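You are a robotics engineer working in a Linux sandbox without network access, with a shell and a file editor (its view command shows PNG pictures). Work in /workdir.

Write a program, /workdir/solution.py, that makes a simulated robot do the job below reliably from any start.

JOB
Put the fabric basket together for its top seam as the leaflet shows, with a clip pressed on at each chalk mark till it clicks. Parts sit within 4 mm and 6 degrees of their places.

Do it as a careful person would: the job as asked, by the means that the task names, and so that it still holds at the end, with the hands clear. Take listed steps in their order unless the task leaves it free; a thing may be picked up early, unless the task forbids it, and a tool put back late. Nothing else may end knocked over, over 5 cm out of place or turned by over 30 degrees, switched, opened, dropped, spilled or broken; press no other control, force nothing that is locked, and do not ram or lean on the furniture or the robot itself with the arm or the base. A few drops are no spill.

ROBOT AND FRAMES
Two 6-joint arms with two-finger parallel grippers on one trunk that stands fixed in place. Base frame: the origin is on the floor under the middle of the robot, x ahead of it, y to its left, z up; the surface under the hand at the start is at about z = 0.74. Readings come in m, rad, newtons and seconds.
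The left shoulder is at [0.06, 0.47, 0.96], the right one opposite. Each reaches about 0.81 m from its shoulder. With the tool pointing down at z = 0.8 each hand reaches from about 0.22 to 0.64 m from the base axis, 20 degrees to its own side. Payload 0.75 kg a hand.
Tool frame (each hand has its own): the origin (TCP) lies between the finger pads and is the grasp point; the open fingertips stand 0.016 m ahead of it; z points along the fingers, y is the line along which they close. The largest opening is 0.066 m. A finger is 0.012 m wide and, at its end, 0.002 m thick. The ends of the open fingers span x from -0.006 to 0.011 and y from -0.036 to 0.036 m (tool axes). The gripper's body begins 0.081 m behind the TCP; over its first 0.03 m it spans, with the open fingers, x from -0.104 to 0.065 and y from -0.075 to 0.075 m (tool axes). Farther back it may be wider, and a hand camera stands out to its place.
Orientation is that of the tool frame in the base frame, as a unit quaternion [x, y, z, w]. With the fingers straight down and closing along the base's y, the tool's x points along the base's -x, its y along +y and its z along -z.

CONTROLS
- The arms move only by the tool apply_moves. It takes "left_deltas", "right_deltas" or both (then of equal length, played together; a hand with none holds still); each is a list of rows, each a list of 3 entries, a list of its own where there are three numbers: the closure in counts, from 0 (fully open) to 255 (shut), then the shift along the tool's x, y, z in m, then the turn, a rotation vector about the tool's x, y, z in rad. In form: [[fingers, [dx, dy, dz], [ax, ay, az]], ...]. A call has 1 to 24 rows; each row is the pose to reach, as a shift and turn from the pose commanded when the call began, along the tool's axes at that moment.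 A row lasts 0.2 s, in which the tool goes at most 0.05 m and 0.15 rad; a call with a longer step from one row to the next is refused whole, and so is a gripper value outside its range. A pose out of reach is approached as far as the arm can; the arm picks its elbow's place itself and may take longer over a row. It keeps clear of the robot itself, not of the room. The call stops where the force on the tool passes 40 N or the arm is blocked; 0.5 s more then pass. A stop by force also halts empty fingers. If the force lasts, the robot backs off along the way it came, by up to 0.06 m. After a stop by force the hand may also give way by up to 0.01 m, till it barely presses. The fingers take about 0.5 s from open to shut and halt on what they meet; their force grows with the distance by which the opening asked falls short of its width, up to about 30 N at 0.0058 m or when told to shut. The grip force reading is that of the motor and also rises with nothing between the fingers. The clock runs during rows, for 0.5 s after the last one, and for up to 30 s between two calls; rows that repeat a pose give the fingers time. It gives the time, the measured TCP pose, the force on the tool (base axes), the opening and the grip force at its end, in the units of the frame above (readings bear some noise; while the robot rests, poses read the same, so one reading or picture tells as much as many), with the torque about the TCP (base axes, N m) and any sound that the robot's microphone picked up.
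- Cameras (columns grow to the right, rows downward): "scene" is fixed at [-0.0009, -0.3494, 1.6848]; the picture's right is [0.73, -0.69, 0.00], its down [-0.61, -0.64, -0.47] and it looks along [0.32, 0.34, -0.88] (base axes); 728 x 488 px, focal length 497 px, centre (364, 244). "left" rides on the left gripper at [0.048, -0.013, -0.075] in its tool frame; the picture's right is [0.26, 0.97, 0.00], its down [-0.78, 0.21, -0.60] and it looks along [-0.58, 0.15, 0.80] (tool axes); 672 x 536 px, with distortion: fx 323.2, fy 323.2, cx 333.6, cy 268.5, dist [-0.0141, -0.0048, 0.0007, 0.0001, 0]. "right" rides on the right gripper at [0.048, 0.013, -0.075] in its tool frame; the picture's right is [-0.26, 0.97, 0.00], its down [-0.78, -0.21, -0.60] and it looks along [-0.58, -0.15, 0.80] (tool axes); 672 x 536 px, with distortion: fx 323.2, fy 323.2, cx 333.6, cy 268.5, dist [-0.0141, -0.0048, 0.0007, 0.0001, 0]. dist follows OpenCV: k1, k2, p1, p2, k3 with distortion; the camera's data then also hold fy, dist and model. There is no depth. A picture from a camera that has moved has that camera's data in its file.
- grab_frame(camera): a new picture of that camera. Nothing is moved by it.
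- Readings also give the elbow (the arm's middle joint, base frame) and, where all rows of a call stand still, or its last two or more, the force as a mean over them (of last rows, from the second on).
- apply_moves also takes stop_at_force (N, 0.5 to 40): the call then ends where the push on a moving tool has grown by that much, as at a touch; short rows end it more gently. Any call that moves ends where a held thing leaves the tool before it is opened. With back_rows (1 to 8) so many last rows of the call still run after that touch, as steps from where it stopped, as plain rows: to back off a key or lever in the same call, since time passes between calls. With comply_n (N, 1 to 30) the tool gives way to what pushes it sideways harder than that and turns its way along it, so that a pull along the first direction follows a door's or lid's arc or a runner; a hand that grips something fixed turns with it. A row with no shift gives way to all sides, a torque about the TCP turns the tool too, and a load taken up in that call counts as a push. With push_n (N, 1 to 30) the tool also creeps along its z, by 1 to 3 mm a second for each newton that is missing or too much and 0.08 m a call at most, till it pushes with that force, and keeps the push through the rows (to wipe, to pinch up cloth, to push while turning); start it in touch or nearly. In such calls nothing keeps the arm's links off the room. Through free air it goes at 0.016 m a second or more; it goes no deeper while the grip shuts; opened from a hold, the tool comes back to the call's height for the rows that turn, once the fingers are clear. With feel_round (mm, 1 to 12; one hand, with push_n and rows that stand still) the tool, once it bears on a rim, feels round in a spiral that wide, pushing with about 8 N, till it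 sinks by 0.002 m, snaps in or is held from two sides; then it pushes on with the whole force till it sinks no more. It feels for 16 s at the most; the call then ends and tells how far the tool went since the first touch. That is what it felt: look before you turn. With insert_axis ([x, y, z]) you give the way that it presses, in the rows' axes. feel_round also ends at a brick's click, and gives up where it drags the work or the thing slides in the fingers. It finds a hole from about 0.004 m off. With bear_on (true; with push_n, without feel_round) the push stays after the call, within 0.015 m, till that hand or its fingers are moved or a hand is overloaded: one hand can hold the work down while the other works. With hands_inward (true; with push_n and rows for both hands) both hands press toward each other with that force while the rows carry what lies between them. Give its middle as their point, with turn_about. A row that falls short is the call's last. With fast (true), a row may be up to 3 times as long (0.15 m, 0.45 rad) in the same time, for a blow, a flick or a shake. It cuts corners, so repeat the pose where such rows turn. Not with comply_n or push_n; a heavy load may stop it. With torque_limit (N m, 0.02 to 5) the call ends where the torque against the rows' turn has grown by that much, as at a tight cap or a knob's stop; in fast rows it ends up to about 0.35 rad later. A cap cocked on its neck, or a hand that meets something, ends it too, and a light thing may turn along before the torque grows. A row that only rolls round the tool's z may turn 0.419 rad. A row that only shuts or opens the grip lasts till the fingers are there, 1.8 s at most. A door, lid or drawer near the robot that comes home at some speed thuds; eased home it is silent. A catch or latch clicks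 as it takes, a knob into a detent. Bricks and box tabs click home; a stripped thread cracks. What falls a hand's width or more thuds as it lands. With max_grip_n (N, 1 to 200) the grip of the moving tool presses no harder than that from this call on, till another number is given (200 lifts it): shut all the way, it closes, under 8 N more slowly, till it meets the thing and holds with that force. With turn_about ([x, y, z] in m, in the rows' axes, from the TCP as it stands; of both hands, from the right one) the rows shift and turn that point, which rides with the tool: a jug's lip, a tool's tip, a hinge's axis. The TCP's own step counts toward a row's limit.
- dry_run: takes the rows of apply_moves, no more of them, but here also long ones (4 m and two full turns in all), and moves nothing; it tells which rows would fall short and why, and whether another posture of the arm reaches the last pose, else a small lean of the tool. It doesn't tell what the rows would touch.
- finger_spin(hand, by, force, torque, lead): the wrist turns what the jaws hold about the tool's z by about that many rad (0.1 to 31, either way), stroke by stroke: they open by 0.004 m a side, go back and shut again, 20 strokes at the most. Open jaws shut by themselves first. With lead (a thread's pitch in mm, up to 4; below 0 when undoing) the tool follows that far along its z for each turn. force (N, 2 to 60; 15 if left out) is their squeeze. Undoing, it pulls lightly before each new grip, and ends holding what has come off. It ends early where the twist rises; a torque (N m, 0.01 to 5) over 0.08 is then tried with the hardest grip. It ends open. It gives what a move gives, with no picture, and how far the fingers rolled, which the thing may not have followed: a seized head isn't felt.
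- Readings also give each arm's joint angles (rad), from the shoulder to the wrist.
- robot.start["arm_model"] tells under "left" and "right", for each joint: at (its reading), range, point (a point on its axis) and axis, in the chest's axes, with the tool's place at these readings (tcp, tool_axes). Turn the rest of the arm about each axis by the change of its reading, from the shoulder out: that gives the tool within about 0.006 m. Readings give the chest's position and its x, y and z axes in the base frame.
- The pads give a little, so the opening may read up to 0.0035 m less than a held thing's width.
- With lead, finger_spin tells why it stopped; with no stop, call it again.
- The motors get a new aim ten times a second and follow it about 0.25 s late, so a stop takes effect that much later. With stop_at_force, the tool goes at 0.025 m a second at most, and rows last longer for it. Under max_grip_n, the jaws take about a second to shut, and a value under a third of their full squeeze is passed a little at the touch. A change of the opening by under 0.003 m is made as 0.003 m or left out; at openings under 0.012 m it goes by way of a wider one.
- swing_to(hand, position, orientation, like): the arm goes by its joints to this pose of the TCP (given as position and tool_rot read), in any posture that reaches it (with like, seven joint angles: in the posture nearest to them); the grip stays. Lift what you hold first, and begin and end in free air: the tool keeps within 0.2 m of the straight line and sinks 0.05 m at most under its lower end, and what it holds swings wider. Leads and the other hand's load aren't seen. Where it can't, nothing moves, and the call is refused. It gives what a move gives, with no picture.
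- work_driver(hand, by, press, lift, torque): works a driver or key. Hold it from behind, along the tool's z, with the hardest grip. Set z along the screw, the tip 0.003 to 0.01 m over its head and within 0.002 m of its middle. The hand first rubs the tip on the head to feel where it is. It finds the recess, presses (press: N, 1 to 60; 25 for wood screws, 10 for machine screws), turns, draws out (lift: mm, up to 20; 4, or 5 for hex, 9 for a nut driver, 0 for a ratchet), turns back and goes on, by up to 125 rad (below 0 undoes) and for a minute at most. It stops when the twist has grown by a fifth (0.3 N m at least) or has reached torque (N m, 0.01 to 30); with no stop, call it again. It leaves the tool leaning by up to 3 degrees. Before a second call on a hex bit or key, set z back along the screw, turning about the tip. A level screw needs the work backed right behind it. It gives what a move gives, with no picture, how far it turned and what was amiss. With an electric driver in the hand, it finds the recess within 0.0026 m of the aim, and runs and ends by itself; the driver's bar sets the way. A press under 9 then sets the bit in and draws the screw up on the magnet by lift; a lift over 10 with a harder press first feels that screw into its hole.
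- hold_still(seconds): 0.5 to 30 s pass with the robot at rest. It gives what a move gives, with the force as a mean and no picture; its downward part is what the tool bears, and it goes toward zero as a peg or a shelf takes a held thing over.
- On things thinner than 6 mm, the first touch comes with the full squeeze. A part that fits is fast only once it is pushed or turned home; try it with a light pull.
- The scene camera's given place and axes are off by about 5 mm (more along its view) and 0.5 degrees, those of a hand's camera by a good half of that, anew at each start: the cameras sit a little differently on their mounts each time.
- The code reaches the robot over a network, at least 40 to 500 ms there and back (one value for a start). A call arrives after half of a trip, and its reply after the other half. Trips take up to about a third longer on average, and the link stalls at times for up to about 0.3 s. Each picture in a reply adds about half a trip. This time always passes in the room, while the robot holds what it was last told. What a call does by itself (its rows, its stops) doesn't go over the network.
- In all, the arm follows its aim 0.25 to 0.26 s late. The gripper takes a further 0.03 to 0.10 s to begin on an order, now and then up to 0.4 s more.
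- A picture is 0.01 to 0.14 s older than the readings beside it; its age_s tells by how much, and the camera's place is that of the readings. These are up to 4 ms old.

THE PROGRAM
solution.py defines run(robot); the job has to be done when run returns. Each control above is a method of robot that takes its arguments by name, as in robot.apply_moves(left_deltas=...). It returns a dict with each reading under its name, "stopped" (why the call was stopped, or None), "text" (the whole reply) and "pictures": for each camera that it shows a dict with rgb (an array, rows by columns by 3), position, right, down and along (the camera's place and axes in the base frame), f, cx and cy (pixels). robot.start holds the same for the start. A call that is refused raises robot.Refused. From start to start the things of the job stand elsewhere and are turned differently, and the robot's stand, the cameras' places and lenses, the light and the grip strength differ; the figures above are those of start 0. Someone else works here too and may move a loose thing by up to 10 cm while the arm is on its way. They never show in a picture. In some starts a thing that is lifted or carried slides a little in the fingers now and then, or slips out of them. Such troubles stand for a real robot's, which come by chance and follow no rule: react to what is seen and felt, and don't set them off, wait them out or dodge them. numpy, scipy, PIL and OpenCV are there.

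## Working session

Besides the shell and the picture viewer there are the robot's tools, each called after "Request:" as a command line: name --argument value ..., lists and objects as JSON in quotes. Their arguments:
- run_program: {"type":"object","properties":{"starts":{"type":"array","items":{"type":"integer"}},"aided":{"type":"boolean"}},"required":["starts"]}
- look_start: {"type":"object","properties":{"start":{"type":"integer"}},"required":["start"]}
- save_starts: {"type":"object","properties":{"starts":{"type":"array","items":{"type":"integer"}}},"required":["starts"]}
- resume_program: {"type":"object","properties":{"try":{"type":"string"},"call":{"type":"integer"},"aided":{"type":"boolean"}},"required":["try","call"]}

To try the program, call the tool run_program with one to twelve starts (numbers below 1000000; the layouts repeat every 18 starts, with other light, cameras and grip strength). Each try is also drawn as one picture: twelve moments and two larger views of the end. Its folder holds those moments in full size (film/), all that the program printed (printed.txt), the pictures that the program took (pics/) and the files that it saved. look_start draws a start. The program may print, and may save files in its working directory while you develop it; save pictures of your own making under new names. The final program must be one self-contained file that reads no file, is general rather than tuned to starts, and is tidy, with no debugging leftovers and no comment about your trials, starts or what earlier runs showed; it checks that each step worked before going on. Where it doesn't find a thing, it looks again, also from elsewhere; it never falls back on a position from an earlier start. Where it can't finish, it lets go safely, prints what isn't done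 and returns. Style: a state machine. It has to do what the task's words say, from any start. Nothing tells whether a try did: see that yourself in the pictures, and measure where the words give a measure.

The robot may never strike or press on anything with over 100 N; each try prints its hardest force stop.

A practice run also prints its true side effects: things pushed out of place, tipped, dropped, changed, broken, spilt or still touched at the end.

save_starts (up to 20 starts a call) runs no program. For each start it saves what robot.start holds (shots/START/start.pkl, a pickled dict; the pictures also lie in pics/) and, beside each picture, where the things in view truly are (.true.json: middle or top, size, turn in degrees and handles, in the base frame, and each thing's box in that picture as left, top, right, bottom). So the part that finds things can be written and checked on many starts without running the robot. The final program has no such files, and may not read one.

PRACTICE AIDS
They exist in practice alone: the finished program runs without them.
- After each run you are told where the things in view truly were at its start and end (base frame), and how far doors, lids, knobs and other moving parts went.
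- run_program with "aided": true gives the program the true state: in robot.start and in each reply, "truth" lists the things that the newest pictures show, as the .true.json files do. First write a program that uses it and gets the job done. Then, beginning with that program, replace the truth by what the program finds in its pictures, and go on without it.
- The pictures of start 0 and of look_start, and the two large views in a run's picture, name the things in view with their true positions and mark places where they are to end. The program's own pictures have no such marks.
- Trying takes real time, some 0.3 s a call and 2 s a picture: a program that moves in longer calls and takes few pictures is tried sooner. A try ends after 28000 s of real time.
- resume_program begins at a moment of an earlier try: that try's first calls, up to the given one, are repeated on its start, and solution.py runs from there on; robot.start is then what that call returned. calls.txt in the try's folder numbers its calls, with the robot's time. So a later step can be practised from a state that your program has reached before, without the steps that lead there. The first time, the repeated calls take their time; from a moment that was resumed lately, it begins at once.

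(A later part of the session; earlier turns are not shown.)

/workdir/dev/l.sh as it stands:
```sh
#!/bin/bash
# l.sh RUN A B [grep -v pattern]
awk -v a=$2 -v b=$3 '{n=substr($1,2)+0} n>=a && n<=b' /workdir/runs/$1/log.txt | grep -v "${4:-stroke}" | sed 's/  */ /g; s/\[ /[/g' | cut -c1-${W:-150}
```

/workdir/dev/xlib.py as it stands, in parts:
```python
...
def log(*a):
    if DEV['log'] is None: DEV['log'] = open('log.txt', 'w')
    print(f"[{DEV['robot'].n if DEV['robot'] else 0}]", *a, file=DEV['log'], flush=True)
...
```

Request:
run_program --starts '[36,37,38,39,41,42,45,48,49,50,51,52]' --aided true

```text
start 36: the program ran to its end; ended at 1043 s after 545 calls; force stops 0; side effects: none; picture: runs/031_start36/film.png
truly, at the start (base frame, m): basket shell middle [0.435, 0.065, 0.79], turned -92.0 degrees; striped lining middle [0.47, 0.367, 0.796], turned -99.0 degrees; base pad middle [0.322, 0.39, 0.765], turned -99.0 degrees; long stiffener middle [0.523, -0.148, 0.794], turned -90.0 degrees; short stiffener middle [0.522, -0.3, 0.777], turned -90.0 degrees; basket handle middle [0.419, -0.138, 0.8], turned -90.0 degrees; long stiffener middle [0.473, -0.148, 0.794], turned -90.0 degrees; short stiffener middle [0.472, -0.3, 0.777], turned -90.0 degrees; basket handle middle [0.419, -0.282, 0.8], turned -90.0 degrees; binding clip middle [0.325, 0.012, 0.749], turned -173.0 degrees; binding clip middle [0.335, -0.157, 0.764], turned 87.0 degrees; binding clip middle [0.359, -0.24, 0.769], turned -90.0 degrees; binding clip middle [0.367, -0.354, 0.764], turned 47.0 degrees; binding clip middle [0.245, -0.09, 0.756], turned -21.0 degrees; binding clip middle [0.25, -0.223, 0.756], turned 94.0 degrees; binding clip middle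 [0.279, -0.244, 0.764], turned -5.0 degrees
truly, at the end (base frame, m): basket shell middle [0.455, -0.468, 0.79], turned -179.0 degrees; striped lining middle [0.455, -0.468, 0.792], turned -179.0 degrees; base pad middle [0.456, -0.469, 0.765], turned -179.0 degrees; long stiffener middle [0.456, -0.533, 0.79], turned -179.0 degrees; basket handle middle [0.366, -0.469, 0.854], turned -89.0 degrees; long stiffener middle [0.454, -0.403, 0.79], turned 1.0 degrees; basket handle middle [0.545, -0.466, 0.854], turned -89.0 degrees; binding clip middle [0.517, -0.402, 0.838], turned -179.0 degrees; binding clip middle [0.433, -0.404, 0.838], turned 0.0 degrees; binding clip middle [0.477, -0.533, 0.838], turned 0.0 degrees; binding clip middle [0.475, -0.403, 0.838], turned -179.0 degrees; binding clip middle [0.391, -0.404, 0.838], turned -180.0 degrees; binding clip middle [0.519, -0.532, 0.838], turned -179.0 degrees; binding clip middle [0.435, -0.534, 0.838], turned -180.0 degrees; basket parts board middle [0.397, 0.378, 0.744], turned -99.0 degrees; basket parts board middle [0.403, -0.211, 0.756], turned -90.0 degrees
Setback in put_insert: stopped in row 5 (left hand): the held thing left the tool; the commanded pose is now the measured one
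Setback in check_insert: the pad sat too high

start 37: the program ran to its end; ended at 838 s after 423 calls; force stops 0; side effects: none; picture: runs/031_start37/film.png
truly, at the start (base frame, m): basket shell middle [0.415, 0.081, 0.79], turned -77.0 degrees; striped lining middle [0.517, 0.458, 0.796], turned 120.0 degrees; base pad middle [0.334, 0.374, 0.765], turned -89.0 degrees; long stiffener middle [0.523, -0.148, 0.794], turned -90.0 degrees; short stiffener middle [0.522, -0.3, 0.777], turned -90.0 degrees; basket handle middle [0.419, -0.138, 0.8], turned -90.0 degrees; long stiffener middle [0.473, -0.148, 0.794], turned -90.0 degrees; short stiffener middle [0.472, -0.3, 0.777], turned -90.0 degrees; basket handle middle [0.419, -0.282, 0.8], turned -90.0 degrees; binding clip middle [0.391, -0.085, 0.764], turned 34.0 degrees; binding clip middle [0.359, -0.18, 0.769], turned -90.0 degrees; binding clip middle [0.359, -0.24, 0.769], turned -90.0 degrees; binding clip middle [0.386, -0.314, 0.764], turned 15.0 degrees; binding clip middle [0.338, -0.126, 0.764], turned -26.0 degrees; binding clip middle [0.317, -0.21, 0.764], turned -76.0 degrees; binding clip middle [0.299, -0.24, 0.769], turned -90.0 degrees
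truly, at the end (base frame, m): basket shell middle [0.507, -0.468, 0.79], turned 0.0 degrees; striped lining middle [0.507, -0.468, 0.792], turned -1.0 degrees; base pad middle [0.508, -0.468, 0.765], turned -1.0 degrees; long stiffener middle [0.507, -0.533, 0.79], turned 180.0 degrees; short stiffener middle [0.417, -0.467, 0.773], turned -91.0 degrees; basket handle middle [0.418, -0.467, 0.854], turned -91.0 degrees; long stiffener middle [0.507, -0.402, 0.79], turned 0.0 degrees; basket handle middle [0.597, -0.469, 0.854], turned -91.0 degrees; binding clip middle [0.389, -0.085, 0.764], turned 34.0 degrees; binding clip middle [0.357, -0.181, 0.769], turned -90.0 degrees; binding clip middle [0.357, -0.24, 0.769], turned -90.0 degrees; binding clip middle [0.443, -0.533, 0.838], turned -1.0 degrees; binding clip middle [0.336, -0.127, 0.764], turned -26.0 degrees; binding clip middle [0.315, -0.211, 0.764], turned -76.0 degrees; binding clip middle [0.297, -0.241, 0.769], turned -90.0 degrees; binding clip middle [0.329, -0.382, 0.749], turned -164.0 degrees
Setback in lower_sheet: stopped in row 6 (right hand): the force on the tool changed by as much as was asked; the commanded pose now lies on the row's line, as far along as the tool got
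Setback in lower_sheet: it does not go in
Setback in carry_clip: there is no room to put this clip down
Setback in carry_clip: there is no room to put this clip down
Setback in carry_clip: there is no room to put this clip down
Setback in carry_clip: there is no room to put this clip down
Setback in carry_clip: there is no room to put this clip down
Setback in carry_clip: there is no room to put this clip down
Setback in carry_clip: there is no room to put this clip down
Setback in carry_clip: there is no room to put this clip down
Setback in carry_clip: there is no room to put this clip down
Not done: clip, clip, clip, clip, clip, clip, clip

start 38: the program ran to its end; ended at 1067 s after 584 calls; force stops 0; side effects: none; picture: runs/031_start38/film.png
truly, at the start (base frame, m): basket shell middle [0.48, 0.038, 0.79], turned -73.0 degrees; striped lining middle [0.566, 0.418, 0.796], turned 138.0 degrees; base pad middle [0.379, 0.324, 0.765], turned -88.0 degrees; long stiffener middle [0.573, -0.198, 0.794], turned -90.0 degrees; short stiffener middle [0.572, -0.35, 0.777], turned -90.0 degrees; basket handle middle [0.469, -0.188, 0.8], turned -90.0 degrees; long stiffener middle [0.523, -0.198, 0.794], turned -90.0 degrees; short stiffener middle [0.522, -0.35, 0.777], turned -90.0 degrees; basket handle middle [0.469, -0.332, 0.8], turned -90.0 degrees; binding clip middle [0.38, -0.143, 0.764], turned -95.0 degrees; binding clip middle [0.409, -0.23, 0.769], turned -90.0 degrees; binding clip middle [0.409, -0.29, 0.769], turned -90.0 degrees; binding clip middle [0.375, -0.361, 0.764], turned 151.0 degrees; binding clip middle [0.322, -0.127, 0.764], turned 158.0 degrees; binding clip middle [0.319, -0.228, 0.764], turned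 -168.0 degrees; binding clip middle [0.292, -0.294, 0.749], turned -92.0 degrees
truly, at the end (base frame, m): basket shell middle [0.45, -0.523, 0.79], turned -1.0 degrees; striped lining middle [0.45, -0.523, 0.792], turned 179.0 degrees; base pad middle [0.45, -0.521, 0.765], turned -1.0 degrees; long stiffener middle [0.45, -0.588, 0.79], turned 179.0 degrees; short stiffener middle [0.36, -0.52, 0.773], turned -91.0 degrees; basket handle middle [0.359, -0.52, 0.854], turned -91.0 degrees; long stiffener middle [0.451, -0.458, 0.79], turned -1.0 degrees; basket handle middle [0.541, -0.525, 0.854], turned -91.0 degrees; binding clip middle [0.472, -0.458, 0.838], turned 179.0 degrees; binding clip middle [0.388, -0.457, 0.838], turned 178.0 degrees; binding clip middle [0.47, -0.588, 0.838], turned 179.0 degrees; binding clip middle [0.428, -0.588, 0.838], turned -1.0 degrees; binding clip middle [0.514, -0.459, 0.838], turned 178.0 degrees; binding clip middle [0.43, -0.458, 0.838], turned -1.0 degrees; binding clip middle [0.512, -0.589, 0.838], turned 179.0 degrees; basket parts board middle [0.455, 0.326, 0.744], turned -88.0 degrees
Setback in carry_clip: there is no room to put this clip down
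Setback in carry_clip: there is no room to put this clip down
Setback in carry_clip: there is no room to put this clip down
Setback in carry_clip: there is no room to put this clip down
Setback in carry_clip: there is no room to put this clip down
Setback in carry_clip: there is no room to put this clip down
Setback in carry_clip: there is no room to put this clip down
Setback in carry_clip: there is no room to put this clip down
Setback in press_clip: the clip has not clicked

start 39: the program ran to its end; ended at 786 s after 416 calls; force stops 0; side effects: none; picture: runs/031_start39/film.png
truly, at the start (base frame, m): basket shell middle [0.44, 0.083, 0.79], turned -84.0 degrees; striped lining middle [0.49, 0.365, 0.796], turned -94.0 degrees; base pad middle [0.301, 0.312, 0.765], turned -103.0 degrees; long stiffener middle [0.523, -0.148, 0.794], turned -90.0 degrees; short stiffener middle [0.522, -0.3, 0.777], turned -90.0 degrees; basket handle middle [0.419, -0.138, 0.8], turned -90.0 degrees; long stiffener middle [0.473, -0.148, 0.794], turned -90.0 degrees; short stiffener middle [0.472, -0.3, 0.777], turned -90.0 degrees; basket handle middle [0.419, -0.282, 0.8], turned -90.0 degrees; binding clip middle [0.433, -0.039, 0.747], turned -86.0 degrees; binding clip middle [0.376, -0.163, 0.764], turned 92.0 degrees; binding clip middle [0.359, -0.24, 0.769], turned -90.0 degrees; binding clip middle [0.393, -0.305, 0.764], turned -20.0 degrees; binding clip middle [0.296, -0.015, 0.747], turned 164.0 degrees; binding clip middle [0.325, -0.196, 0.764], turned 14.0 degrees; binding clip middle [0.279, -0.213, 0.764], turned -127.0 degrees
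truly, at the end (base frame, m): basket shell middle [0.455, -0.464, 0.79], turned -3.0 degrees; striped lining middle [0.456, -0.463, 0.792], turned 177.0 degrees; base pad middle [0.456, -0.462, 0.765], turned 177.0 degrees; long stiffener middle [0.452, -0.529, 0.79], turned 177.0 degrees; basket handle middle [0.473, -0.149, 0.771], turned -90.0 degrees; long stiffener middle [0.459, -0.399, 0.79], turned -3.0 degrees; basket handle middle [0.546, -0.468, 0.854], turned -93.0 degrees; binding clip middle [0.433, -0.039, 0.747], turned -86.0 degrees; binding clip middle [0.372, -0.164, 0.764], turned 92.0 degrees; binding clip middle [0.355, -0.24, 0.769], turned -90.0 degrees; binding clip middle [0.389, -0.306, 0.764], turned -20.0 degrees; binding clip middle [0.296, -0.015, 0.747], turned 164.0 degrees; binding clip middle [0.32, -0.197, 0.764], turned 14.0 degrees; binding clip middle [0.275, -0.213, 0.764], turned -127.0 degrees; binding clip middle [0.327, -0.274, 0.764], turned -109.0 degrees; basket parts board middle [0.416, 0.37, 0.744], turned -94.0 degrees
Setback in check_insert: the pad sat too high
Setback in lower_sheet: it does not go in
Setback in lower_sheet: it does not go in
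Setback in lower_sheet: it does not go in
Setback in lower_sheet: it does not go in
Setback in lower_sheet: it does not go in
Setback in lower_sheet: it does not go in
Setback in lower_sheet: it does not go in
Setback in lower_sheet: it does not go in
Setback in lower_sheet: it does not go in
Setback in lower_sheet: it does not go in
Not done: handle, clip, clip, clip, clip, clip, clip, clip, clip

start 41: the program ran to its end; ended at 644 s after 362 calls; force stops 0; side effects: none; picture: runs/031_start41/film.png
truly, at the start (base frame, m): basket shell middle [0.488, 0.072, 0.79], turned -96.0 degrees; striped lining middle [0.579, 0.353, 0.796], turned -70.0 degrees; base pad middle [0.415, 0.352, 0.765], turned -89.0 degrees; long stiffener middle [0.623, -0.148, 0.794], turned -90.0 degrees; short stiffener middle [0.622, -0.3, 0.777], turned -90.0 degrees; basket handle middle [0.519, -0.138, 0.8], turned -90.0 degrees; long stiffener middle [0.573, -0.148, 0.794], turned -90.0 degrees; short stiffener middle [0.572, -0.3, 0.777], turned -90.0 degrees; basket handle middle [0.519, -0.282, 0.8], turned -90.0 degrees; binding clip middle [0.419, -0.041, 0.749], turned -8.0 degrees; binding clip middle [0.415, -0.158, 0.764], turned 161.0 degrees; binding clip middle [0.459, -0.24, 0.769], turned -90.0 degrees; binding clip middle [0.4, -0.346, 0.764], turned 162.0 degrees; binding clip middle [0.344, -0.044, 0.756], turned -108.0 degrees; binding clip middle [0.339, -0.182, 0.756], turned 92.0 degrees; binding clip middle [0.38, -0.206, 0.764], turned -1.0 degrees
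truly, at the end (base frame, m): basket shell middle [0.433, -0.465, 0.79], turned 180.0 degrees; striped lining middle [0.433, -0.465, 0.792], turned 180.0 degrees; base pad middle [0.433, -0.465, 0.765], turned 180.0 degrees; long stiffener middle [0.433, -0.53, 0.79], turned 0.0 degrees; short stiffener middle [0.343, -0.464, 0.773], turned -90.0 degrees; basket handle middle [0.518, -0.138, 0.8], turned -90.0 degrees; long stiffener middle [0.433, -0.399, 0.79], turned 0.0 degrees; basket handle middle [0.517, -0.292, 0.8], turned -90.0 degrees; binding clip middle [0.419, -0.041, 0.749], turned -8.0 degrees; binding clip middle [0.414, -0.158, 0.764], turned 161.0 degrees; binding clip middle [0.457, -0.24, 0.769], turned -90.0 degrees; binding clip middle [0.398, -0.346, 0.764], turned 162.0 degrees; binding clip middle [0.344, -0.044, 0.756], turned -108.0 degrees; binding clip middle [0.339, -0.182, 0.756], turned 92.0 degrees; binding clip middle [0.378, -0.206, 0.764], turned -1.0 degrees; binding clip middle [0.364, -0.303, 0.764], turned -114.0 degrees
Setback in lower_sheet: the handle has missed its gap
Setback in lower_sheet: it does not go in
Setback in lower_sheet: it does not go in
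Setback in lower_sheet: it does not go in
Setback in lower_sheet: it does not go in
Setback in lower_sheet: it does not go in
Setback in lower_sheet: it does not go in
Setback in lower_sheet: it does not go in
Setback in lower_sheet: it does not go in
Not done: handle, handle, clip, clip, clip, clip, clip, clip, clip, clip

start 42: the program ran to its end; ended at 1183 s after 666 calls; force stops 0; side effects: none; picture: runs/031_start42/film.png
truly, at the start (base frame, m): basket shell middle [0.507, 0.08, 0.79], turned -90.0 degrees; striped lining middle [0.583, 0.353, 0.796], turned -88.0 degrees; base pad middle [0.415, 0.32, 0.765], turned -88.0 degrees; long stiffener middle [0.623, -0.148, 0.794], turned -90.0 degrees; short stiffener middle [0.622, -0.3, 0.777], turned -90.0 degrees; basket handle middle [0.519, -0.138, 0.8], turned -90.0 degrees; long stiffener middle [0.573, -0.148, 0.794], turned -90.0 degrees; short stiffener middle [0.572, -0.3, 0.777], turned -90.0 degrees; basket handle middle [0.519, -0.282, 0.8], turned -90.0 degrees; binding clip middle [0.51, -0.043, 0.756], turned -77.0 degrees; binding clip middle [0.48, -0.132, 0.764], turned -98.0 degrees; binding clip middle [0.459, -0.24, 0.769], turned -90.0 degrees; binding clip middle [0.436, -0.31, 0.764], turned 20.0 degrees; binding clip middle [0.43, -0.019, 0.748], turned 3.0 degrees; binding clip middle [0.343, -0.172, 0.749], turned -60.0 degrees; binding clip middle [0.366, -0.219, 0.764], turned 135.0 degrees
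truly, at the end (base frame, m): basket shell middle [0.438, -0.469, 0.79], turned 178.0 degrees; striped lining middle [0.439, -0.468, 0.792], turned 178.0 degrees; base pad middle [0.437, -0.467, 0.765], turned 178.0 degrees; long stiffener middle [0.437, -0.534, 0.79], turned -2.0 degrees; basket handle middle [0.349, -0.465, 0.854], turned 88.0 degrees; long stiffener middle [0.44, -0.404, 0.79], turned -2.0 degrees; basket handle middle [0.529, -0.471, 0.854], turned -92.0 degrees; binding clip middle [0.461, -0.404, 0.838], turned -1.0 degrees; binding clip middle [0.419, -0.403, 0.838], turned -2.0 degrees; binding clip middle [0.458, -0.534, 0.838], turned 178.0 degrees; binding clip middle [0.374, -0.532, 0.838], turned 179.0 degrees; binding clip middle [0.503, -0.405, 0.838], turned 179.0 degrees; binding clip middle [0.377, -0.402, 0.838], turned -2.0 degrees; binding clip middle [0.5, -0.535, 0.838], turned -2.0 degrees; binding clip middle [0.416, -0.533, 0.838], turned -2.0 degrees; basket parts board middle [0.509, 0.351, 0.744], turned -88.0 degrees
Setback in lower_sheet: it does not go in
Setback in lower_sheet: it does not go in
Setback in carry_clip: there is no room to put this clip down
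Setback in carry_clip: there is no room to put this clip down
Setback in carry_clip: there is no room to put this clip down
Setback in press_clip: the clip has not clicked
Setback in press_clip: the clip has not clicked

start 45: the program ran to its end; ended at 966 s after 505 calls; force stops 0; side effects: none; picture: runs/031_start45/film.png
truly, at the start (base frame, m): basket shell middle [0.463, 0.027, 0.79], turned -116.0 degrees; striped lining middle [0.518, 0.317, 0.796], turned -95.0 degrees; base pad middle [0.369, 0.329, 0.765], turned -95.0 degrees; long stiffener middle [0.573, -0.198, 0.794], turned -90.0 degrees; short stiffener middle [0.572, -0.35, 0.777], turned -90.0 degrees; basket handle middle [0.469, -0.188, 0.8], turned -90.0 degrees; long stiffener middle [0.523, -0.198, 0.794], turned -90.0 degrees; short stiffener middle [0.522, -0.35, 0.777], turned -90.0 degrees; basket handle middle [0.469, -0.332, 0.8], turned -90.0 degrees; binding clip middle [0.443, -0.162, 0.764], turned 172.0 degrees; binding clip middle [0.39, -0.253, 0.764], turned -162.0 degrees; binding clip middle [0.409, -0.29, 0.769], turned -90.0 degrees; binding clip middle [0.394, -0.359, 0.764], turned -43.0 degrees; binding clip middle [0.291, -0.162, 0.756], turned -22.0 degrees; binding clip middle [0.299, -0.273, 0.756], turned 156.0 degrees; binding clip middle [0.368, -0.319, 0.764], turned -168.0 degrees
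truly, at the end (base frame, m): basket shell middle [0.444, -0.522, 0.79], turned 178.0 degrees; striped lining middle [0.444, -0.522, 0.792], turned 178.0 degrees; base pad middle [0.443, -0.521, 0.765], turned -2.0 degrees; long stiffener middle [0.442, -0.587, 0.79], turned 178.0 degrees; short stiffener middle [0.354, -0.518, 0.773], turned -92.0 degrees; basket handle middle [0.355, -0.518, 0.854], turned -92.0 degrees; long stiffener middle [0.446, -0.457, 0.79], turned -2.0 degrees; basket handle middle [0.533, -0.525, 0.854], turned -92.0 degrees; binding clip middle [0.467, -0.457, 0.838], turned -3.0 degrees; binding clip middle [0.383, -0.455, 0.838], turned 178.0 degrees; binding clip middle [0.505, -0.589, 0.838], turned -3.0 degrees; binding clip middle [0.421, -0.586, 0.838], turned -2.0 degrees; binding clip middle [0.509, -0.459, 0.838], turned 178.0 degrees; binding clip middle [0.425, -0.456, 0.838], turned -2.0 degrees; binding clip middle [0.463, -0.587, 0.838], turned 177.0 degrees; binding clip middle [0.379, -0.585, 0.838], turned -3.0 degrees

start 48: the program ran to its end; ended at 243 s after 101 calls; force stops 0; side effects: none; picture: runs/031_start48/film.png
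truly, at the start (base frame, m): basket shell middle [0.411, 0.062, 0.79], turned -94.0 degrees; striped lining middle [0.495, 0.444, 0.796], turned 87.0 degrees; base pad middle [0.325, 0.384, 0.765], turned -100.0 degrees; long stiffener middle [0.523, -0.148, 0.794], turned -90.0 degrees; short stiffener middle [0.522, -0.3, 0.777], turned -90.0 degrees; basket handle middle [0.419, -0.138, 0.8], turned -90.0 degrees; long stiffener middle [0.473, -0.148, 0.794], turned -90.0 degrees; short stiffener middle [0.472, -0.3, 0.777], turned -90.0 degrees; basket handle middle [0.419, -0.282, 0.8], turned -90.0 degrees; binding clip middle [0.443, -0.075, 0.764], turned -93.0 degrees; binding clip middle [0.359, -0.18, 0.769], turned -90.0 degrees; binding clip middle [0.359, -0.24, 0.769], turned -90.0 degrees; binding clip middle [0.386, -0.335, 0.764], turned -76.0 degrees; binding clip middle [0.222, -0.019, 0.749], turned -137.0 degrees; binding clip middle [0.283, -0.154, 0.764], turned -50.0 degrees; binding clip middle [0.325, -0.216, 0.764], turned 61.0 degrees
truly, at the end (base frame, m): basket shell middle [0.411, 0.062, 0.79], turned -94.0 degrees; striped lining middle [0.494, 0.451, 0.796], turned 88.0 degrees; base pad middle [0.325, 0.384, 0.765], turned -100.0 degrees; long stiffener middle [0.523, -0.148, 0.794], turned -90.0 degrees; short stiffener middle [0.522, -0.3, 0.777], turned -90.0 degrees; basket handle middle [0.419, -0.138, 0.8], turned -90.0 degrees; long stiffener middle [0.473, -0.148, 0.794], turned -90.0 degrees; short stiffener middle [0.472, -0.3, 0.777], turned -90.0 degrees; basket handle middle [0.419, -0.282, 0.8], turned -90.0 degrees; binding clip middle [0.443, -0.075, 0.764], turned -93.0 degrees; binding clip middle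 [0.359, -0.18, 0.769], turned -90.0 degrees; binding clip middle [0.359, -0.24, 0.769], turned -90.0 degrees; binding clip middle [0.386, -0.335, 0.764], turned -76.0 degrees; binding clip middle [0.222, -0.019, 0.749], turned -137.0 degrees; binding clip middle [0.283, -0.154, 0.764], turned -50.0 degrees; binding clip middle [0.325, -0.216, 0.764], turned 61.0 degrees
Setback in put_insert: the shell is not where it was
Setback in put_insert: the shell is not where it was
Setback in put_insert: the shell is not where it was
Setback in put_insert: the shell is not where it was
Setback in put_insert: the shell is not where it was
Setback in put_insert: the shell is not where it was
Setback in put_insert: the shell is not where it was
Setback in put_insert: the shell is not where it was
Setback in put_insert: the shell is not where it was
Not done: lining, pad, long stiffener, long stiffener, short stiffener, short stiffener, handle, handle, clip, clip, clip, clip, clip, clip, clip, clip

start 49: the program ran to its end; ended at 265 s after 124 calls; force stops 0; side effects: none; picture: runs/031_start49/film.png
truly, at the start (base frame, m): basket shell middle [0.445, 0.053, 0.79], turned -98.0 degrees; striped lining middle [0.557, 0.411, 0.796], turned 9.0 degrees; base pad middle [0.373, 0.385, 0.765], turned -96.0 degrees; long stiffener middle [0.573, -0.198, 0.794], turned -90.0 degrees; short stiffener middle [0.572, -0.35, 0.777], turned -90.0 degrees; basket handle middle [0.469, -0.188, 0.8], turned -90.0 degrees; long stiffener middle [0.523, -0.198, 0.794], turned -90.0 degrees; short stiffener middle [0.522, -0.35, 0.777], turned -90.0 degrees; basket handle middle [0.469, -0.332, 0.8], turned -90.0 degrees; binding clip middle [0.372,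 -0.136, 0.764], turned 142.0 degrees; binding clip middle [0.436, -0.202, 0.764], turned -77.0 degrees; binding clip middle [0.409, -0.29, 0.769], turned -90.0 degrees; binding clip middle [0.349, -0.443, 0.747], turned -76.0 degrees; binding clip middle [0.328, -0.127, 0.764], turned -141.0 degrees; binding clip middle [0.325, -0.242, 0.764], turned 32.0 degrees; basket parts board middle [0.457, -0.26, 0.756], turned -90.0 degrees
truly, at the end (base frame, m): basket shell middle [0.445, 0.054, 0.79], turned -98.0 degrees; striped lining middle [0.446, 0.054, 0.792], turned -98.0 degrees; base pad middle [0.445, 0.052, 0.765], turned 82.0 degrees; long stiffener middle [0.573, -0.198, 0.794], turned -90.0 degrees; short stiffener middle [0.572, -0.35, 0.777], turned -90.0 degrees; basket handle middle [0.469, -0.188, 0.8], turned -90.0 degrees; long stiffener middle [0.523, -0.198, 0.794], turned -90.0 degrees; short stiffener middle [0.522, -0.35, 0.777], turned -90.0 degrees; basket handle middle [0.469, -0.332, 0.8], turned -90.0 degrees; binding clip middle [0.372, -0.136, 0.764], turned 142.0 degrees; binding clip middle [0.436, -0.202, 0.764], turned -77.0 degrees; binding clip middle [0.409, -0.29, 0.769], turned -90.0 degrees; binding clip middle [0.349, -0.443, 0.747], turned -76.0 degrees; binding clip middle [0.328, -0.127, 0.764], turned -141.0 degrees; binding clip middle [0.325, -0.242, 0.764], turned 32.0 degrees; binding clip middle [0.288, -0.312, 0.749], turned -86.0 degrees
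Setback in take_clip: there is no room to take this clip
Setback in take_clip: there is no room to take this clip
Setback in take_clip: there is no room to take this clip
Setback in take_clip: there is no room to take this clip
Setback in take_clip: there is no room to take this clip
Setback in take_clip: there is no room to take this clip
Setback in take_clip: there is no room to take this clip
Setback in take_clip: there is no room to take this clip
Setback in take_clip: there is no room to take this clip
Not done: long stiffener, long stiffener, short stiffener, short stiffener, handle, handle, clip, clip, clip, clip, clip, clip, clip, clip

start 50: the program ran to its end; ended at 266 s after 129 calls; force stops 0; side effects: none; picture: runs/031_start50/film.png
truly, at the start (base frame, m): basket shell middle [0.482, 0.047, 0.79], turned -90.0 degrees; striped lining middle [0.521, 0.313, 0.796], turned -92.0 degrees; base pad middle [0.371, 0.319, 0.765], turned -92.0 degrees; long stiffener middle [0.573, -0.198, 0.794], turned -90.0 degrees; short stiffener middle [0.572, -0.35, 0.777], turned -90.0 degrees; basket handle middle [0.469, -0.188, 0.8], turned -90.0 degrees; long stiffener middle [0.523, -0.198, 0.794], turned -90.0 degrees; short stiffener middle [0.522, -0.35, 0.777], turned -90.0 degrees; basket handle middle [0.469, -0.332, 0.8], turned -90.0 degrees; binding clip middle [0.392, -0.165, 0.764], turned 85.0 degrees; binding clip middle [0.409, -0.23, 0.769], turned -90.0 degrees; binding clip middle [0.409, -0.29, 0.769], turned -90.0 degrees; binding clip middle [0.492, -0.349, 0.764], turned 76.0 degrees; binding clip middle [0.349, -0.17, 0.769], turned -90.0 degrees; binding clip middle [0.325, -0.227, 0.764], turned 145.0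 degrees; binding clip middle [0.292, -0.304, 0.749], turned 81.0 degrees
truly, at the end (base frame, m): basket shell middle [0.483, 0.048, 0.79], turned -90.0 degrees; striped lining middle [0.482, 0.048, 0.792], turned -90.0 degrees; base pad middle [0.481, 0.048, 0.765], turned 90.0 degrees; long stiffener middle [0.573, -0.198, 0.794], turned -90.0 degrees; short stiffener middle [0.572, -0.35, 0.777], turned -90.0 degrees; basket handle middle [0.469, -0.188, 0.8], turned -90.0 degrees; long stiffener middle [0.523, -0.198, 0.794], turned -90.0 degrees; short stiffener middle [0.522, -0.35, 0.777], turned -90.0 degrees; basket handle middle [0.469, -0.332, 0.8], turned -90.0 degrees; binding clip middle [0.392, -0.165, 0.764], turned 85.0 degrees; binding clip middle [0.409, -0.23, 0.769], turned -90.0 degrees; binding clip middle [0.409, -0.29, 0.769], turned -90.0 degrees; binding clip middle [0.492, -0.349, 0.764], turned 76.0 degrees; binding clip middle [0.349, -0.17, 0.769], turned -90.0 degrees; binding clip middle [0.325, -0.227, 0.764], turned 145.0 degrees; binding clip middle [0.292, -0.304, 0.749], turned 81.0 degrees
Setback in take_clip: there is no room to take this clip
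Setback in take_clip: there is no room to take this clip
Setback in take_clip: there is no room to take this clip
Setback in take_clip: there is no room to take this clip
Setback in take_clip: there is no room to take this clip
Setback in take_clip: there is no room to take this clip
Setback in take_clip: there is no room to take this clip
Setback in take_clip: there is no room to take this clip
Setback in take_clip: there is no room to take this clip
Not done: long stiffener, long stiffener, short stiffener, short stiffener, handle, handle, clip, clip, clip, clip, clip, clip, clip, clip

start 51: the program ran to its end; ended at 384 s after 176 calls; force stops 0; side effects: none; picture: runs/031_start51/film.png
truly, at the start (base frame, m): basket shell middle [0.437, 0.062, 0.79], turned -99.0 degrees; striped lining middle [0.485, 0.391, 0.796], turned -91.0 degrees; base pad middle [0.317, 0.342, 0.765], turned 108.0 degrees; long stiffener middle [0.523, -0.148, 0.794], turned -90.0 degrees; short stiffener middle [0.522, -0.3, 0.777], turned -90.0 degrees; basket handle middle [0.419, -0.138, 0.8], turned -90.0 degrees; long stiffener middle [0.473, -0.148, 0.794], turned -90.0 degrees; short stiffener middle [0.472, -0.3, 0.777], turned -90.0 degrees; basket handle middle [0.419, -0.282, 0.8], turned -90.0 degrees; binding clip middle [0.347, -0.031, 0.756], turned 130.0 degrees; binding clip middle [0.342, -0.139, 0.764], turned 77.0 degrees; binding clip middle [0.359, -0.24, 0.769], turned -90.0 degrees; binding clip middle [0.392, -0.294, 0.764], turned -153.0 degrees; binding clip middle [0.238, -0.062, 0.756], turned 3.0 degrees; binding clip middle [0.236, -0.134, 0.756], turned 114.0 degrees; binding clip middle [0.283, -0.183, 0.764],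 turned -125.0 degrees
truly, at the end (base frame, m): basket shell middle [0.437, 0.057, 0.79], turned -99.0 degrees; striped lining middle [0.437, 0.056, 0.792], turned -99.0 degrees; base pad middle [0.317, 0.337, 0.765], turned 108.0 degrees; long stiffener middle [0.523, -0.148, 0.794], turned -90.0 degrees; short stiffener middle [0.522, -0.3, 0.777], turned -90.0 degrees; basket handle middle [0.419, -0.138, 0.8], turned -90.0 degrees; long stiffener middle [0.473, -0.148, 0.794], turned -90.0 degrees; short stiffener middle [0.472, -0.3, 0.777], turned -90.0 degrees; basket handle middle [0.419, -0.282, 0.8], turned -90.0 degrees; binding clip middle [0.342, -0.139, 0.764], turned 77.0 degrees; binding clip middle [0.359, -0.24, 0.769], turned -90.0 degrees; binding clip middle [0.392, -0.294, 0.764], turned -153.0 degrees; binding clip middle [0.238, -0.062, 0.756], turned 3.0 degrees; binding clip middle [0.236, -0.134, 0.756], turned 114.0 degrees; binding clip middle [0.283, -0.183, 0.764], turned -125.0 degrees; binding clip middle [0.269, -0.331, 0.764], turned -143.0 degrees
Setback in lower_pad: it does not go in
Setback in lower_pad: it does not go in
Setback in lower_pad: it does not go in
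Setback in put_insert: the basket is not where it was
Setback in lower_pad: it does not go in
Setback in lower_pad: it does not go in
Setback in put_insert: the basket is not where it was
Setback in lower_pad: it does not go in
Setback in lower_pad: it does not go in
Not done: pad, long stiffener, long stiffener, short stiffener, short stiffener, handle, handle, clip, clip, clip, clip, clip, clip, clip, clip

start 52: the program ran to its end; ended at 425 s after 203 calls; force stops 0; side effects: none; picture: runs/031_start52/film.png
truly, at the start (base frame, m): basket shell middle [0.485, 0.013, 0.79], turned -77.0 degrees; striped lining middle [0.531, 0.32, 0.796], turned -90.0 degrees; base pad middle [0.366, 0.41, 0.765], turned -67.0 degrees; long stiffener middle [0.573, -0.198, 0.794], turned -90.0 degrees; short stiffener middle [0.572, -0.35, 0.777], turned -90.0 degrees; basket handle middle [0.469, -0.188, 0.8], turned -90.0 degrees; long stiffener middle [0.523, -0.198, 0.794], turned -90.0 degrees; short stiffener middle [0.522, -0.35, 0.777], turned -90.0 degrees; basket handle middle [0.469, -0.332, 0.8], turned -90.0 degrees; binding clip middle [0.431, -0.179, 0.764], turned 59.0 degrees; binding clip middle [0.379, -0.242, 0.764], turned 93.0 degrees; binding clip middle [0.409, -0.29, 0.769], turned -90.0 degrees; binding clip middle [0.409, -0.35, 0.769], turned -90.0 degrees; binding clip middle [0.304, -0.037, 0.749], turned -170.0 degrees; binding clip middle [0.324, -0.259, 0.764], turned 151.0 degrees; binding clip middle [0.316, -0.326, 0.764], turned 172.0 degrees
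truly, at the end (base frame, m): basket shell middle [0.488, 0.01, 0.79], turned -77.0 degrees; striped lining middle [0.487, 0.011, 0.849], turned 102.0 degrees; base pad middle [0.366, 0.41, 0.765], turned -67.0 degrees; long stiffener middle [0.573, -0.198, 0.794], turned -90.0 degrees; short stiffener middle [0.572, -0.35, 0.777], turned -90.0 degrees; basket handle middle [0.469, -0.188, 0.8], turned -90.0 degrees; long stiffener middle [0.523, -0.198, 0.794], turned -90.0 degrees; short stiffener middle [0.522, -0.35, 0.777], turned -90.0 degrees; basket handle middle [0.469, -0.332, 0.8], turned -90.0 degrees; binding clip middle [0.431, -0.179, 0.764], turned 59.0 degrees; binding clip middle [0.379, -0.242, 0.764], turned 93.0 degrees; binding clip middle [0.409, -0.29, 0.769], turned -90.0 degrees; binding clip middle [0.409, -0.35, 0.769], turned -90.0 degrees; binding clip middle [0.304, -0.037, 0.749], turned -170.0 degrees; binding clip middle [0.324, -0.259, 0.764], turned 151.0 degrees; binding clip middle [0.316, -0.326, 0.764], turned 172.0 degrees
Setback in put_insert: something is in the way
Setback in check_insert: the shell is not found
Setback in check_insert: the shell is not found
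Setback in check_insert: the shell is not found
Setback in check_insert: the shell is not found
Setback in check_insert: the shell is not found
Setback in check_insert: the shell is not found
Setback in check_insert: the shell is not found
Setback in check_insert: the shell is not found
Not done: lining, pad, long stiffener, long stiffener, short stiffener, short stiffener, handle, handle, clip, clip, clip, clip, clip, clip, clip, clip
```

```bash
cd /workdir; n=$(grep -m1 "SETBACK in carry" runs/031_start37/log.txt | tr -d '[' | cut -d']' -f1); W=150 dev/l.sh 031_start37 $((n-14)) $((n+4)) 'stroke\|TRUE' | tail -22; for s in 38 42; do echo; n=$(grep -m1 "SETBACK in carry" runs/031_start$s/log.txt | tr -d '[' | cut -d']' -f1); W=150 dev/l.sh 031_start$s $((n-10)) $((n+22)) 'stroke\|TRUE\|match\|STATE\|SETBACK' | head -18; done
```

```text
[389] match [('on its side', -74, 0, 0.91), ('on a leg', 22, 0, 0.79), ('on a leg', -170, 0, 0.77), ('on a leg', 23, 0, 0.79), ('on its side', -69, 0,
[389] clip on its side [325.02 -379.44 740. ] yaw -73.5 lean [0. 0.] 0.91
[389] grip [-13.69 -0. 18.21] rot [0. 95. -0.] 5 85
[393] before [325.02 -380.94 740. ] yaw -73.5 lean [0. 0.] 0.87
[397] grasp [-13.69 -0. 18.21] rot [0. 95. -0.] [-0.05 -3.01 -1.28] rot [0.31 0.08 -0.1 ] 0.0132
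[398] STATE carry_clip t=783
[399] in hand 0.65 17 [-12.47 -1.15 0.74] rot [-0.28 12.17 -0.01] tilt 102 true 98 [12. -1. 0.]
[399] SETBACK in carry_clip: there is no room to put this clip down
[399] STATE recover t=783
[400] STATE carry_clip t=787
[401] in hand 0.64 16 [-1.5 0.05 0.43] rot [0.43 3.98 0.06] tilt 106 true 98 [11. -1. -1.]
[401] SETBACK in carry_clip: there is no room to put this clip down
[401] STATE recover t=787
[402] STATE carry_clip t=791
[403] in hand 0.64 13 [-1.65 0.16 0.3 ] rot [0.52 3.85 0.02] tilt 110 true 98 [11. -0. -1.]
[403] SETBACK in carry_clip: there is no room to put this clip down
[403] STATE recover t=791

[380] clip on a leg [366.09 -74.94 740. ] yaw -88.5 lean [0. 0.] 0.93
[380] grip [0. 14.3 25.73] rot [80.18 -80.18 61.52] 24 75
[383] before [365.09 -73.44 740. ] yaw -88.5 lean [0. 0.] 0.92
[385] grasp [0. 14.3 25.73] rot [80.18 -80.18 61.52] [-0.53 -0.77 -1.37] rot [-0.31 -0.07 -0.01] 0.0132
[387] in hand 0.88 24 [0.22 1.52 0.97] rot [-3.32 -0.5 -0.01] tilt 95 true 99 [-0. -1. -1.]
[389] in hand 0.88 26 [0. 0.15 0.06] rot [0.28 -0.28 -0. ] tilt 96 true 99 [0. -1. -0.]
[391] in hand 0.87 26 [0.02 0.05 -0.02] rot [0.17 -0.35 -0.01] tilt 96 true 99 [-0. -1. -1.]
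[393] in hand 0.87 25 [0.01 0. -0.03] rot [0.09 -0.23 0.01] tilt 96 true 99 [0. -2. 0.]
[395] in hand 0.86 24 [-0.06 0.39 0.15] rot [0.42 -0.06 0.03] tilt 97 true 99 [0. -2. 0.]
[397] in hand 0.87 21 [0.28 -1.33 0.36] rot [-3.73 -0.33 0.11] tilt 93 true 99 [-1. -2. 0.]
[399] in hand 0.88 16 [0.16 0.15 0.09] rot [0.21 -0.12 -0.01] tilt 93 true 99 [-1. -2. 1.]
[401] in hand 0.87 17 [0.25 0.64 0.52] rot [0.11 -0.04 0.01] tilt 93 true 99 [0. -3. -0.]
[403] in hand 0.85 21 [-0.06 -1.95 -1.85] rot [0.13 -0.15 0.02] tilt 93 true 99 [-1. -3. 1.]
[403] rest [377.26 -78.6 751.43] yaw -105.0 lean [-54.66 14.65] 30
[405] in hand 0.81 21 [0.03 -0.21 -0.25] rot [0.12 -0.01 0.03] tilt 99 true 105 [-1. -1. 1.]
[408] down [0.31 1.24 0.74] [-4.2 -5.1 3.7]

[563] clip on a leg [420.37 -12.72 740. ] yaw -177.0 lean [0. 0.] 0.92
[563] grip [0. 12.75 18.48] rot [58.11 -58.11 75.73] 6 105
[567] before [420.37 -9.22 740. ] yaw -177.0 lean [0. 0.] 0.90
[571] grasp [0. 12.75 18.48] rot [58.11 -58.11 75.73] [0.05 1.25 -1.06] rot [-0.07 0.03 0.1 ] 0.0133
[573] in hand 0.90 19 [0.42 -7.4 -0.31] rot [-24.31 -0.24 0.03] tilt 75 true 99 [7. -7. 2.]
[575] in hand 0.86 19 [0.6 0.38 1.01] rot [0.56 -0.05 0.02] tilt 76 true 100 [7. -8. 1.]
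[577] in hand 0.86 18 [-0.02 -0.94 -1.23] rot [0.38 0.04 0.03] tilt 76 true 100 [6. -7. 3.]
[579] in hand 0.82 14 [0.16 -1.61 -2.1 ] rot [0.14 -0.2 -0.01] tilt 76 true 100 [7. -6. 4.]
[579] rest [442.28 -10.85 750.8 ] yaw -75.0 lean [-54.66 -14.65] 17
[582] in hand 0.85 14 [0.41 -1.16 -0.11] rot [0.22 -0.11 0.01] tilt 99 true 122 [3. -7. 5.]
[584] down [0.32 0.77 1.85] [-5.2 -7.6 4.9]
[591] clip on a leg [429.61 -14.45 740. ] yaw -73.5 lean [0. 0.] 0.90
[591] grip [0. 12.65 31.7 ] rot [97.52 -97.52 45.48] 49 50
[595] before [423.61 -13.95 740. ] yaw -73.5 lean [-0. 0.] 0.76
```

```bash
cd /workdir; python3 - <<'E'
import re,glob,numpy as np
for f in sorted(glob.glob('runs/031_*/log.txt')):
    st='';out=[]
    for l in open(f):
        if 'STATE' in l: st=l.split()[2]
        if ' grip [' in l: out.append('|'+l.split()[-1]+':')
        m=re.search(r'in hand (\S+) .*tilt (\d+) true (\d+) \[(.*)\]',l)
        if m and int(m[3])<40: out.append(f"{m[2]}/{m[3]}({np.linalg.norm([float(x) for x in m[4].split()]):.0f})")
        if 'SETBACK in press' in l: out.append('SB')
    if out: print(f[9:16],' '.join(out))
E
```

```text
start36 |10: 3/1(6) 1/3(7) 1/2(6) |0: 8/0(129) 1/0(56) 1/0(43) |0: 0/1(7) 1/2(8) 0/1(9) |5: 0/1(7) 0/1(8) 0/1(8) |5: 1/2(9) 3/1(8) 4/4(9) 1/8(8) |0: 1/0(6) 0/1(7) 3/0(7) 1/3(7) |0: 4/1(6) 1/3(7) 1/2(7) |65: |50: 1/2(8) |5: 3/1(5) 1/4(8) 1/4(8)
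start37 |5: 0/1(11) 0/1(10) 4/1(10) 0/3(9) |85:
start38 |20: 4/0(82) 0/0(254) 1/0(243) 0/0(246) 0/0(242) |0: 1/1(2) 0/1(6) 0/2(7) |0: 0/0(4) 1/1(8) 0/0(8) |95: |75: |50: 0/5(2) |5: 7/1(4) 1/9(7) 1/8(7) |5: 1/1(3) 1/1(4) 3/2(4) 0/2(4) |0: 0/0(2) 0/1(5) 0/1(6) |0: 1/1(3) 1/1(5) 1/1(6) |5: 1/1(3) 1/1(7) 4/1(6) 0/5(7) 0/5(7) SB 4/1(6) 1/5(7) 0/4(7)
start42 |5: 1/1(9) 4/1(10) 1/3(10) |0: 0/1(8) 0/1(9) 1/1(10) 0/1(10) |0: 1/0(10) 1/1(11) 0/1(10) |5: 4/1(9) 4/4(12) 1/1(12) |90: |50: 5/5(12) |5: 0/1(10) 0/0(8) 0/1(8) |0: 0/0(10) 0/0(9) 1/0(9) |15: 4/1(11) 1/4(10) 0/3(10) 0/2(10) |105: |50: 1/2(13) |5: 1/1(9) 0/1(12) 0/1(12) SB 1/0(14) 4/1(14) 0/4(13) 0/4(13) SB 1/0(12) 0/1(12)
start45 |5: 3/0(55) 0/0(257) 0/0(246) |0: 0/2(7) 0/2(8) 0/1(8) |0: 0/0(8) 1/1(9) 1/0(9) |5: 1/1(8) 4/2(9) 3/2(9) 0/5(8) 1/5(7) |5: 1/0(8) 0/1(9) 3/1(8) 1/3(8) 0/2(8) |0: 4/1(8) 1/5(8) 1/4(8) |0: 4/1(7) 5/4(9) 1/1(8) 0/1(8) |5: 0/1(7) 0/1(8) 0/1(8)
```

```bash
cd /workdir; for s in 38 42; do for n in $(grep "has not clicked" runs/031_start$s/log.txt | tr -d '[' | cut -d']' -f1); do W=150 dev/l.sh 031_start$s $((n-7)) $((n+1)) 'stroke\|TRUE\|match\|STATE'; echo; done; done
```

```text
[560] in hand 0.89 49 [-0.13 0.02 -0.29] rot [0.17 -0.2 0.07] tilt 0 true 5 [-3. -5. -4.]
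[560] basket 0.72 43 [-0.23 -0.14 0.29] rot [0.25 -0.09 -0.12]
[560] miss [-0.14 -0.25 23.45] rot [-0.14 -0.14 0.21]
[561] sink [0.21 0.52 0.25] [4.21 -1.65 -2.84] [1.7 0.4 2.3]
[562] down [1.46 0.58 4.76] [1. -0.7 11.2]
[563] press 14 [1.55 0.66 3.29] [-1. 0.7 18.6] 
[564] press 21 [1.35 0.85 2.8 ] [4.2 0.2 26.4] 
[565] press 27 [1.14 0.84 2.5 ] [3. -0.7 29.1] 
[566] SETBACK in press_clip: the clip has not clicked

[627] in hand 0.85 56 [-0.62 0.03 1.77] rot [-0.27 -0.33 -0.02] tilt 0 true 1 [3. -11. -4.]
[627] basket 0.80 64 [-0.5 -0.38 -0.07] rot [-0. -0.04 0.02]
[627] miss [0.09 0.7 25.95] rot [-0.36 -0.03 0.09]
[628] sink [0.8 0.31 -0.04] [0.69 -1.01 -0.25] [0.5 0.7 3.6]
[629] down [2.1 0.54 5.88] [-2.5 -0.1 11.2]
[630] press 14 [1.91 0.71 3.61] [-0.3 0.8 19.5] 
[631] press 21 [1.87 0.61 2.07] [1.4 -0.2 23.5] 
[632] press 27 [1.19 0.39 0.6 ] [0.4 0.3 25. ] 
[633] SETBACK in press_clip: the clip has not clicked

[645] in hand 0.84 40 [0.32 0.01 -0.81] rot [-0.08 0.11 0.05] tilt 0 true 4 [3. -11. -6.]
[645] basket 0.69 49 [0.05 0.33 -0.32] rot [0.06 -0.1 0.07]
[645] miss [-0.22 -0.65 22.63] rot [-0.05 0.56 -0.11]
[646] sink [-0.07 0.12 0.63] [0.18 -0.33 0.27] [1.1 0.3 3. ]
[647] down [1.73 0.22 6.65] [-1.2 -0.3 11.7]
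[648] press 14 [2.26 0.56 5.79] [-1.4 -0.7 22.9] 
[649] press 21 [2.23 0.63 5.27] [-1.9 -0.4 26.8] 
[650] press 27 [2.16 0.43 3.99] [-3.6 -0.9 27.5] 
[651] SETBACK in press_clip: the clip has not clicked
```

```bash
cd /workdir; python3 - <<'E'
import re,glob,numpy as np
for s in (36,38,42,45):
    f=f'runs/031_start{s}/log.txt'; out=[]; print(s)
    for l in open(f):
        l=re.sub(r'\s+',' ',l)
        if ' grip [' in l: 
            if out: print('  ',' '.join(out))
            out=[l.split()[-1]+':']
        m=re.search(r'in hand (\S+) \d+ \[(.*?)\] rot \[(.*?)\] tilt (\d+) true (\d+) \[(.*)\]',l)
        if m and int(m[5])<40 and len(out)<3:
            d=np.array(m[2].split(),float); r=np.array(m[3].split(),float); mid=d+np.cross(np.radians(r),[0,0,18])
            out.append(f"d{np.round(mid[[0,2]],1)} r{r[1]:.0f} true{np.array(m[6].split(),float)}".replace('  ',' '))
        m=re.search(r' (down|press 14) \[(.*?)\] \[(.*?)\]',l)
        if m and out: out.append(f"{m[1][0]}{float(m[2].split()[2]):.1f}/{float(m[3].split()[2]):.0f}N")
    print('  ',' '.join(out))
E
```

```text
36
   10: d[-0.5 0.3] r-3 true[4. 4. 0.] d[-0.3 0.5] r1 true[ 5. 5. -1.] d1.3/15N p0.3/19N
   0: d[-1.8 4.2] r-8 true[ 2. 127. -24.] d[-0.1 -1.4] r0 true[-36.  7. -42.] d4.3/14N p2.6/23N
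   0: d[0. 0.4] r-0 true[2. 7. 0.] d[-0.2 -0.3] r0 true[5. 6. 2.] d1.2/6N p-0.4/20N
   5: d[-1.3 0.2] r-0 true[4. 6. 2.] d[0. 0.] r0 true[5. 6. 1.] d0.4/5N p-1.1/17N
   5: d[-2.4 5.6] r-1 true[ 2. 8. -3.] d[0.1 0.2] r-4 true[ 3. 6. -4.] d4.5/17N p3.5/22N
   0: d[0.7 0.8] r-0 true[1. 6. 0.] d[-0.1 0.2] r0 true[4. 6. 1.] d3.1/13N p1.8/22N
   0: d[-1.6 1.3] r-4 true[ 1. 6. -1.] d[ 0.2 -2.6] r1 true[ 4. 6. -0.] d2.4/9N p-0.1/16N
   65: d1.2/3N
   50: d[ 0.2 -0.1] r0 true[ 3. 7. -1.] d0.9/3N
   5: d[-0.5 -1.7] r-3 true[-1. 5. 1.] d[-0. -0.2] r0 true[3. 7. 1.] d1.4/8N p0.1/20N
38
   20: d[0.7 0.3] r-4 true[ 55. 58. -20.] d[-0.3 0.2] r-0 true[ -14. 226. -116.] d6.2/16N p5.9/31N
   0: d[-0.1 0.2] r0 true[-1. -2. 1.] d[-0. 0.] r0 true[-5. -4. 1.] d1.9/7N p0.6/19N
   0: d[0.4 1. ] r0 true[-2. -3. 1.] d[0. 0.1] r-0 true[-6. -5. 1.] d1.9/8N p0.8/19N
   95: d4.0/12N
   75: d0.7/4N
   50: d[-0.1 -0.4] r-0 true[ 2. -1. -1.] d1.5/8N
   5: d[-0.8 2.2] r-8 true[-3. -3. -1.] d[-0.3 1.5] r1 true[-4. -5. -3.] d5.5/12N p4.5/21N
   5: d[-0.4 0.4] r0 true[-2. -2. 2.] d[-0.2 0.7] r0 true[-3. -3. 1.] d2.5/12N p1.1/24N
   0: d[-1.5 1.8] r0 true[-2. 0. -1.] d[ 0.1 -0.2] r0 true[-3. -4. -0.] d2.6/10N p1.4/19N
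   0: d[-0.1 -0.3] r-0 true[-2. -2. 2.] d[-0.4 0.9] r0 true[-4. -3. -0.] d2.0/8N p1.0/20N
   5: d[1.7 3. ] r-0 true[-2. -1. -2.] d[0.9 1.9] r0 true[-2. -5. -4.] d4.8/11N p3.3/19N d4.3/10N p3.3/22N
42
   5: d[-0.3 2.2] r0 true[ 3. -9. -0.] d[-1.4 0.2] r-4 true[-3. -8. -5.] d4.7/15N p2.3/24N
   0: d[-1. -0.2] r0 true[ 3. -7. 0.] d[-0.1 0. ] r0 true[-1. -9. 0.] d2.5/11N p1.3/20N
   0: d[-0.6 0. ] r0 true[ 4. -9. 0.] d[ 0. -2.3] r0 true[ -2. -11. -1.] d2.8/8N p1.4/18N
   5: d[0.3 4.3] r4 true[ 4. -6. -5.] d[-1.1 -1.8] r-4 true[ 0. -11. -4.] d4.7/10N p3.0/22N
   90: d1.1/6N
   50: d[-0.4 0.5] r0 true[10. -6. 3.] d0.9/4N
   5: d[ 0.6 -1. ] r-0 true[ 5. -9. 2.] d[-0.3 0.1] r0 true[ 1. -8. -1.] d2.6/10N p1.1/20N
   0: d[-0.3 0.7] r-0 true[ 4. -9. 0.] d[-0.1 -0. ] r-0 true[ 1. -9. -2.] d3.2/15N p2.0/20N
   15: d[-0.6 2.8] r4 true[ 5. -10. -1.] d[0.1 0.2] r-1 true[ 0. -10. -3.] d5.1/13N p3.0/21N
   105: d1.9/5N
   50: d[-0.1 0.7] r0 true[11. -6. 1.] d0.8/3N
   5: d[ 1.4 -0.7] r-0 true[ 5. -8. 1.] d[-1.1 1.4] r0 true[ 2. -11. -3.] d5.9/11N p3.6/20N d6.7/12N p5.8/23N d6.6/13N p5.5/24N
45
   5: d[-0.6 -0.4] r-3 true[ 30. 36. -29.] d[-1.  2.9] r0 true[  3. 227. -120.] d4.6/15N p3.4/26N
   0: d[3.1 4.5] r-0 true[-6. 0. -3.] d[-0.1 -0.1] r0 true[-7. 0. -3.] d4.6/15N p4.4/27N
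   0: d[0.2 0.5] r0 true[-8. 1. 1.] d[-0.1 0.1] r0 true[-9. 1. 2.] d1.2/7N p0.0/17N
   5: d[-0.2 0.3] r0 true[-8. 0. 0.] d[-0.4 2.1] r-4 true[-9. -0. -2.] d5.0/12N p3.8/19N
   5: d[ 0.2 -0. ] r-0 true[-8. 1. 0.] d[-0.1 0.2] r0 true[-9. 1. 2.] d2.5/13N p1.6/23N
   0: d[-1.4 4.4] r-4 true[-7. 2. -3.] d[-0.1 -0.7] r0 true[-8. 1. -1.] d4.2/11N p3.3/25N
   0: d[-0.2 -0.1] r-4 true[-7. 1. 1.] d[-0.4 0.5] r4 true[-9. 1. 0.] d1.8/6N p0.6/19N
   5: d[-0.5 -0.2] r0 true[-7. 2. -0.] d[-1.  1.2] r-0 true[-8. 0. -0.] d3.4/10N p2.2/22N
```

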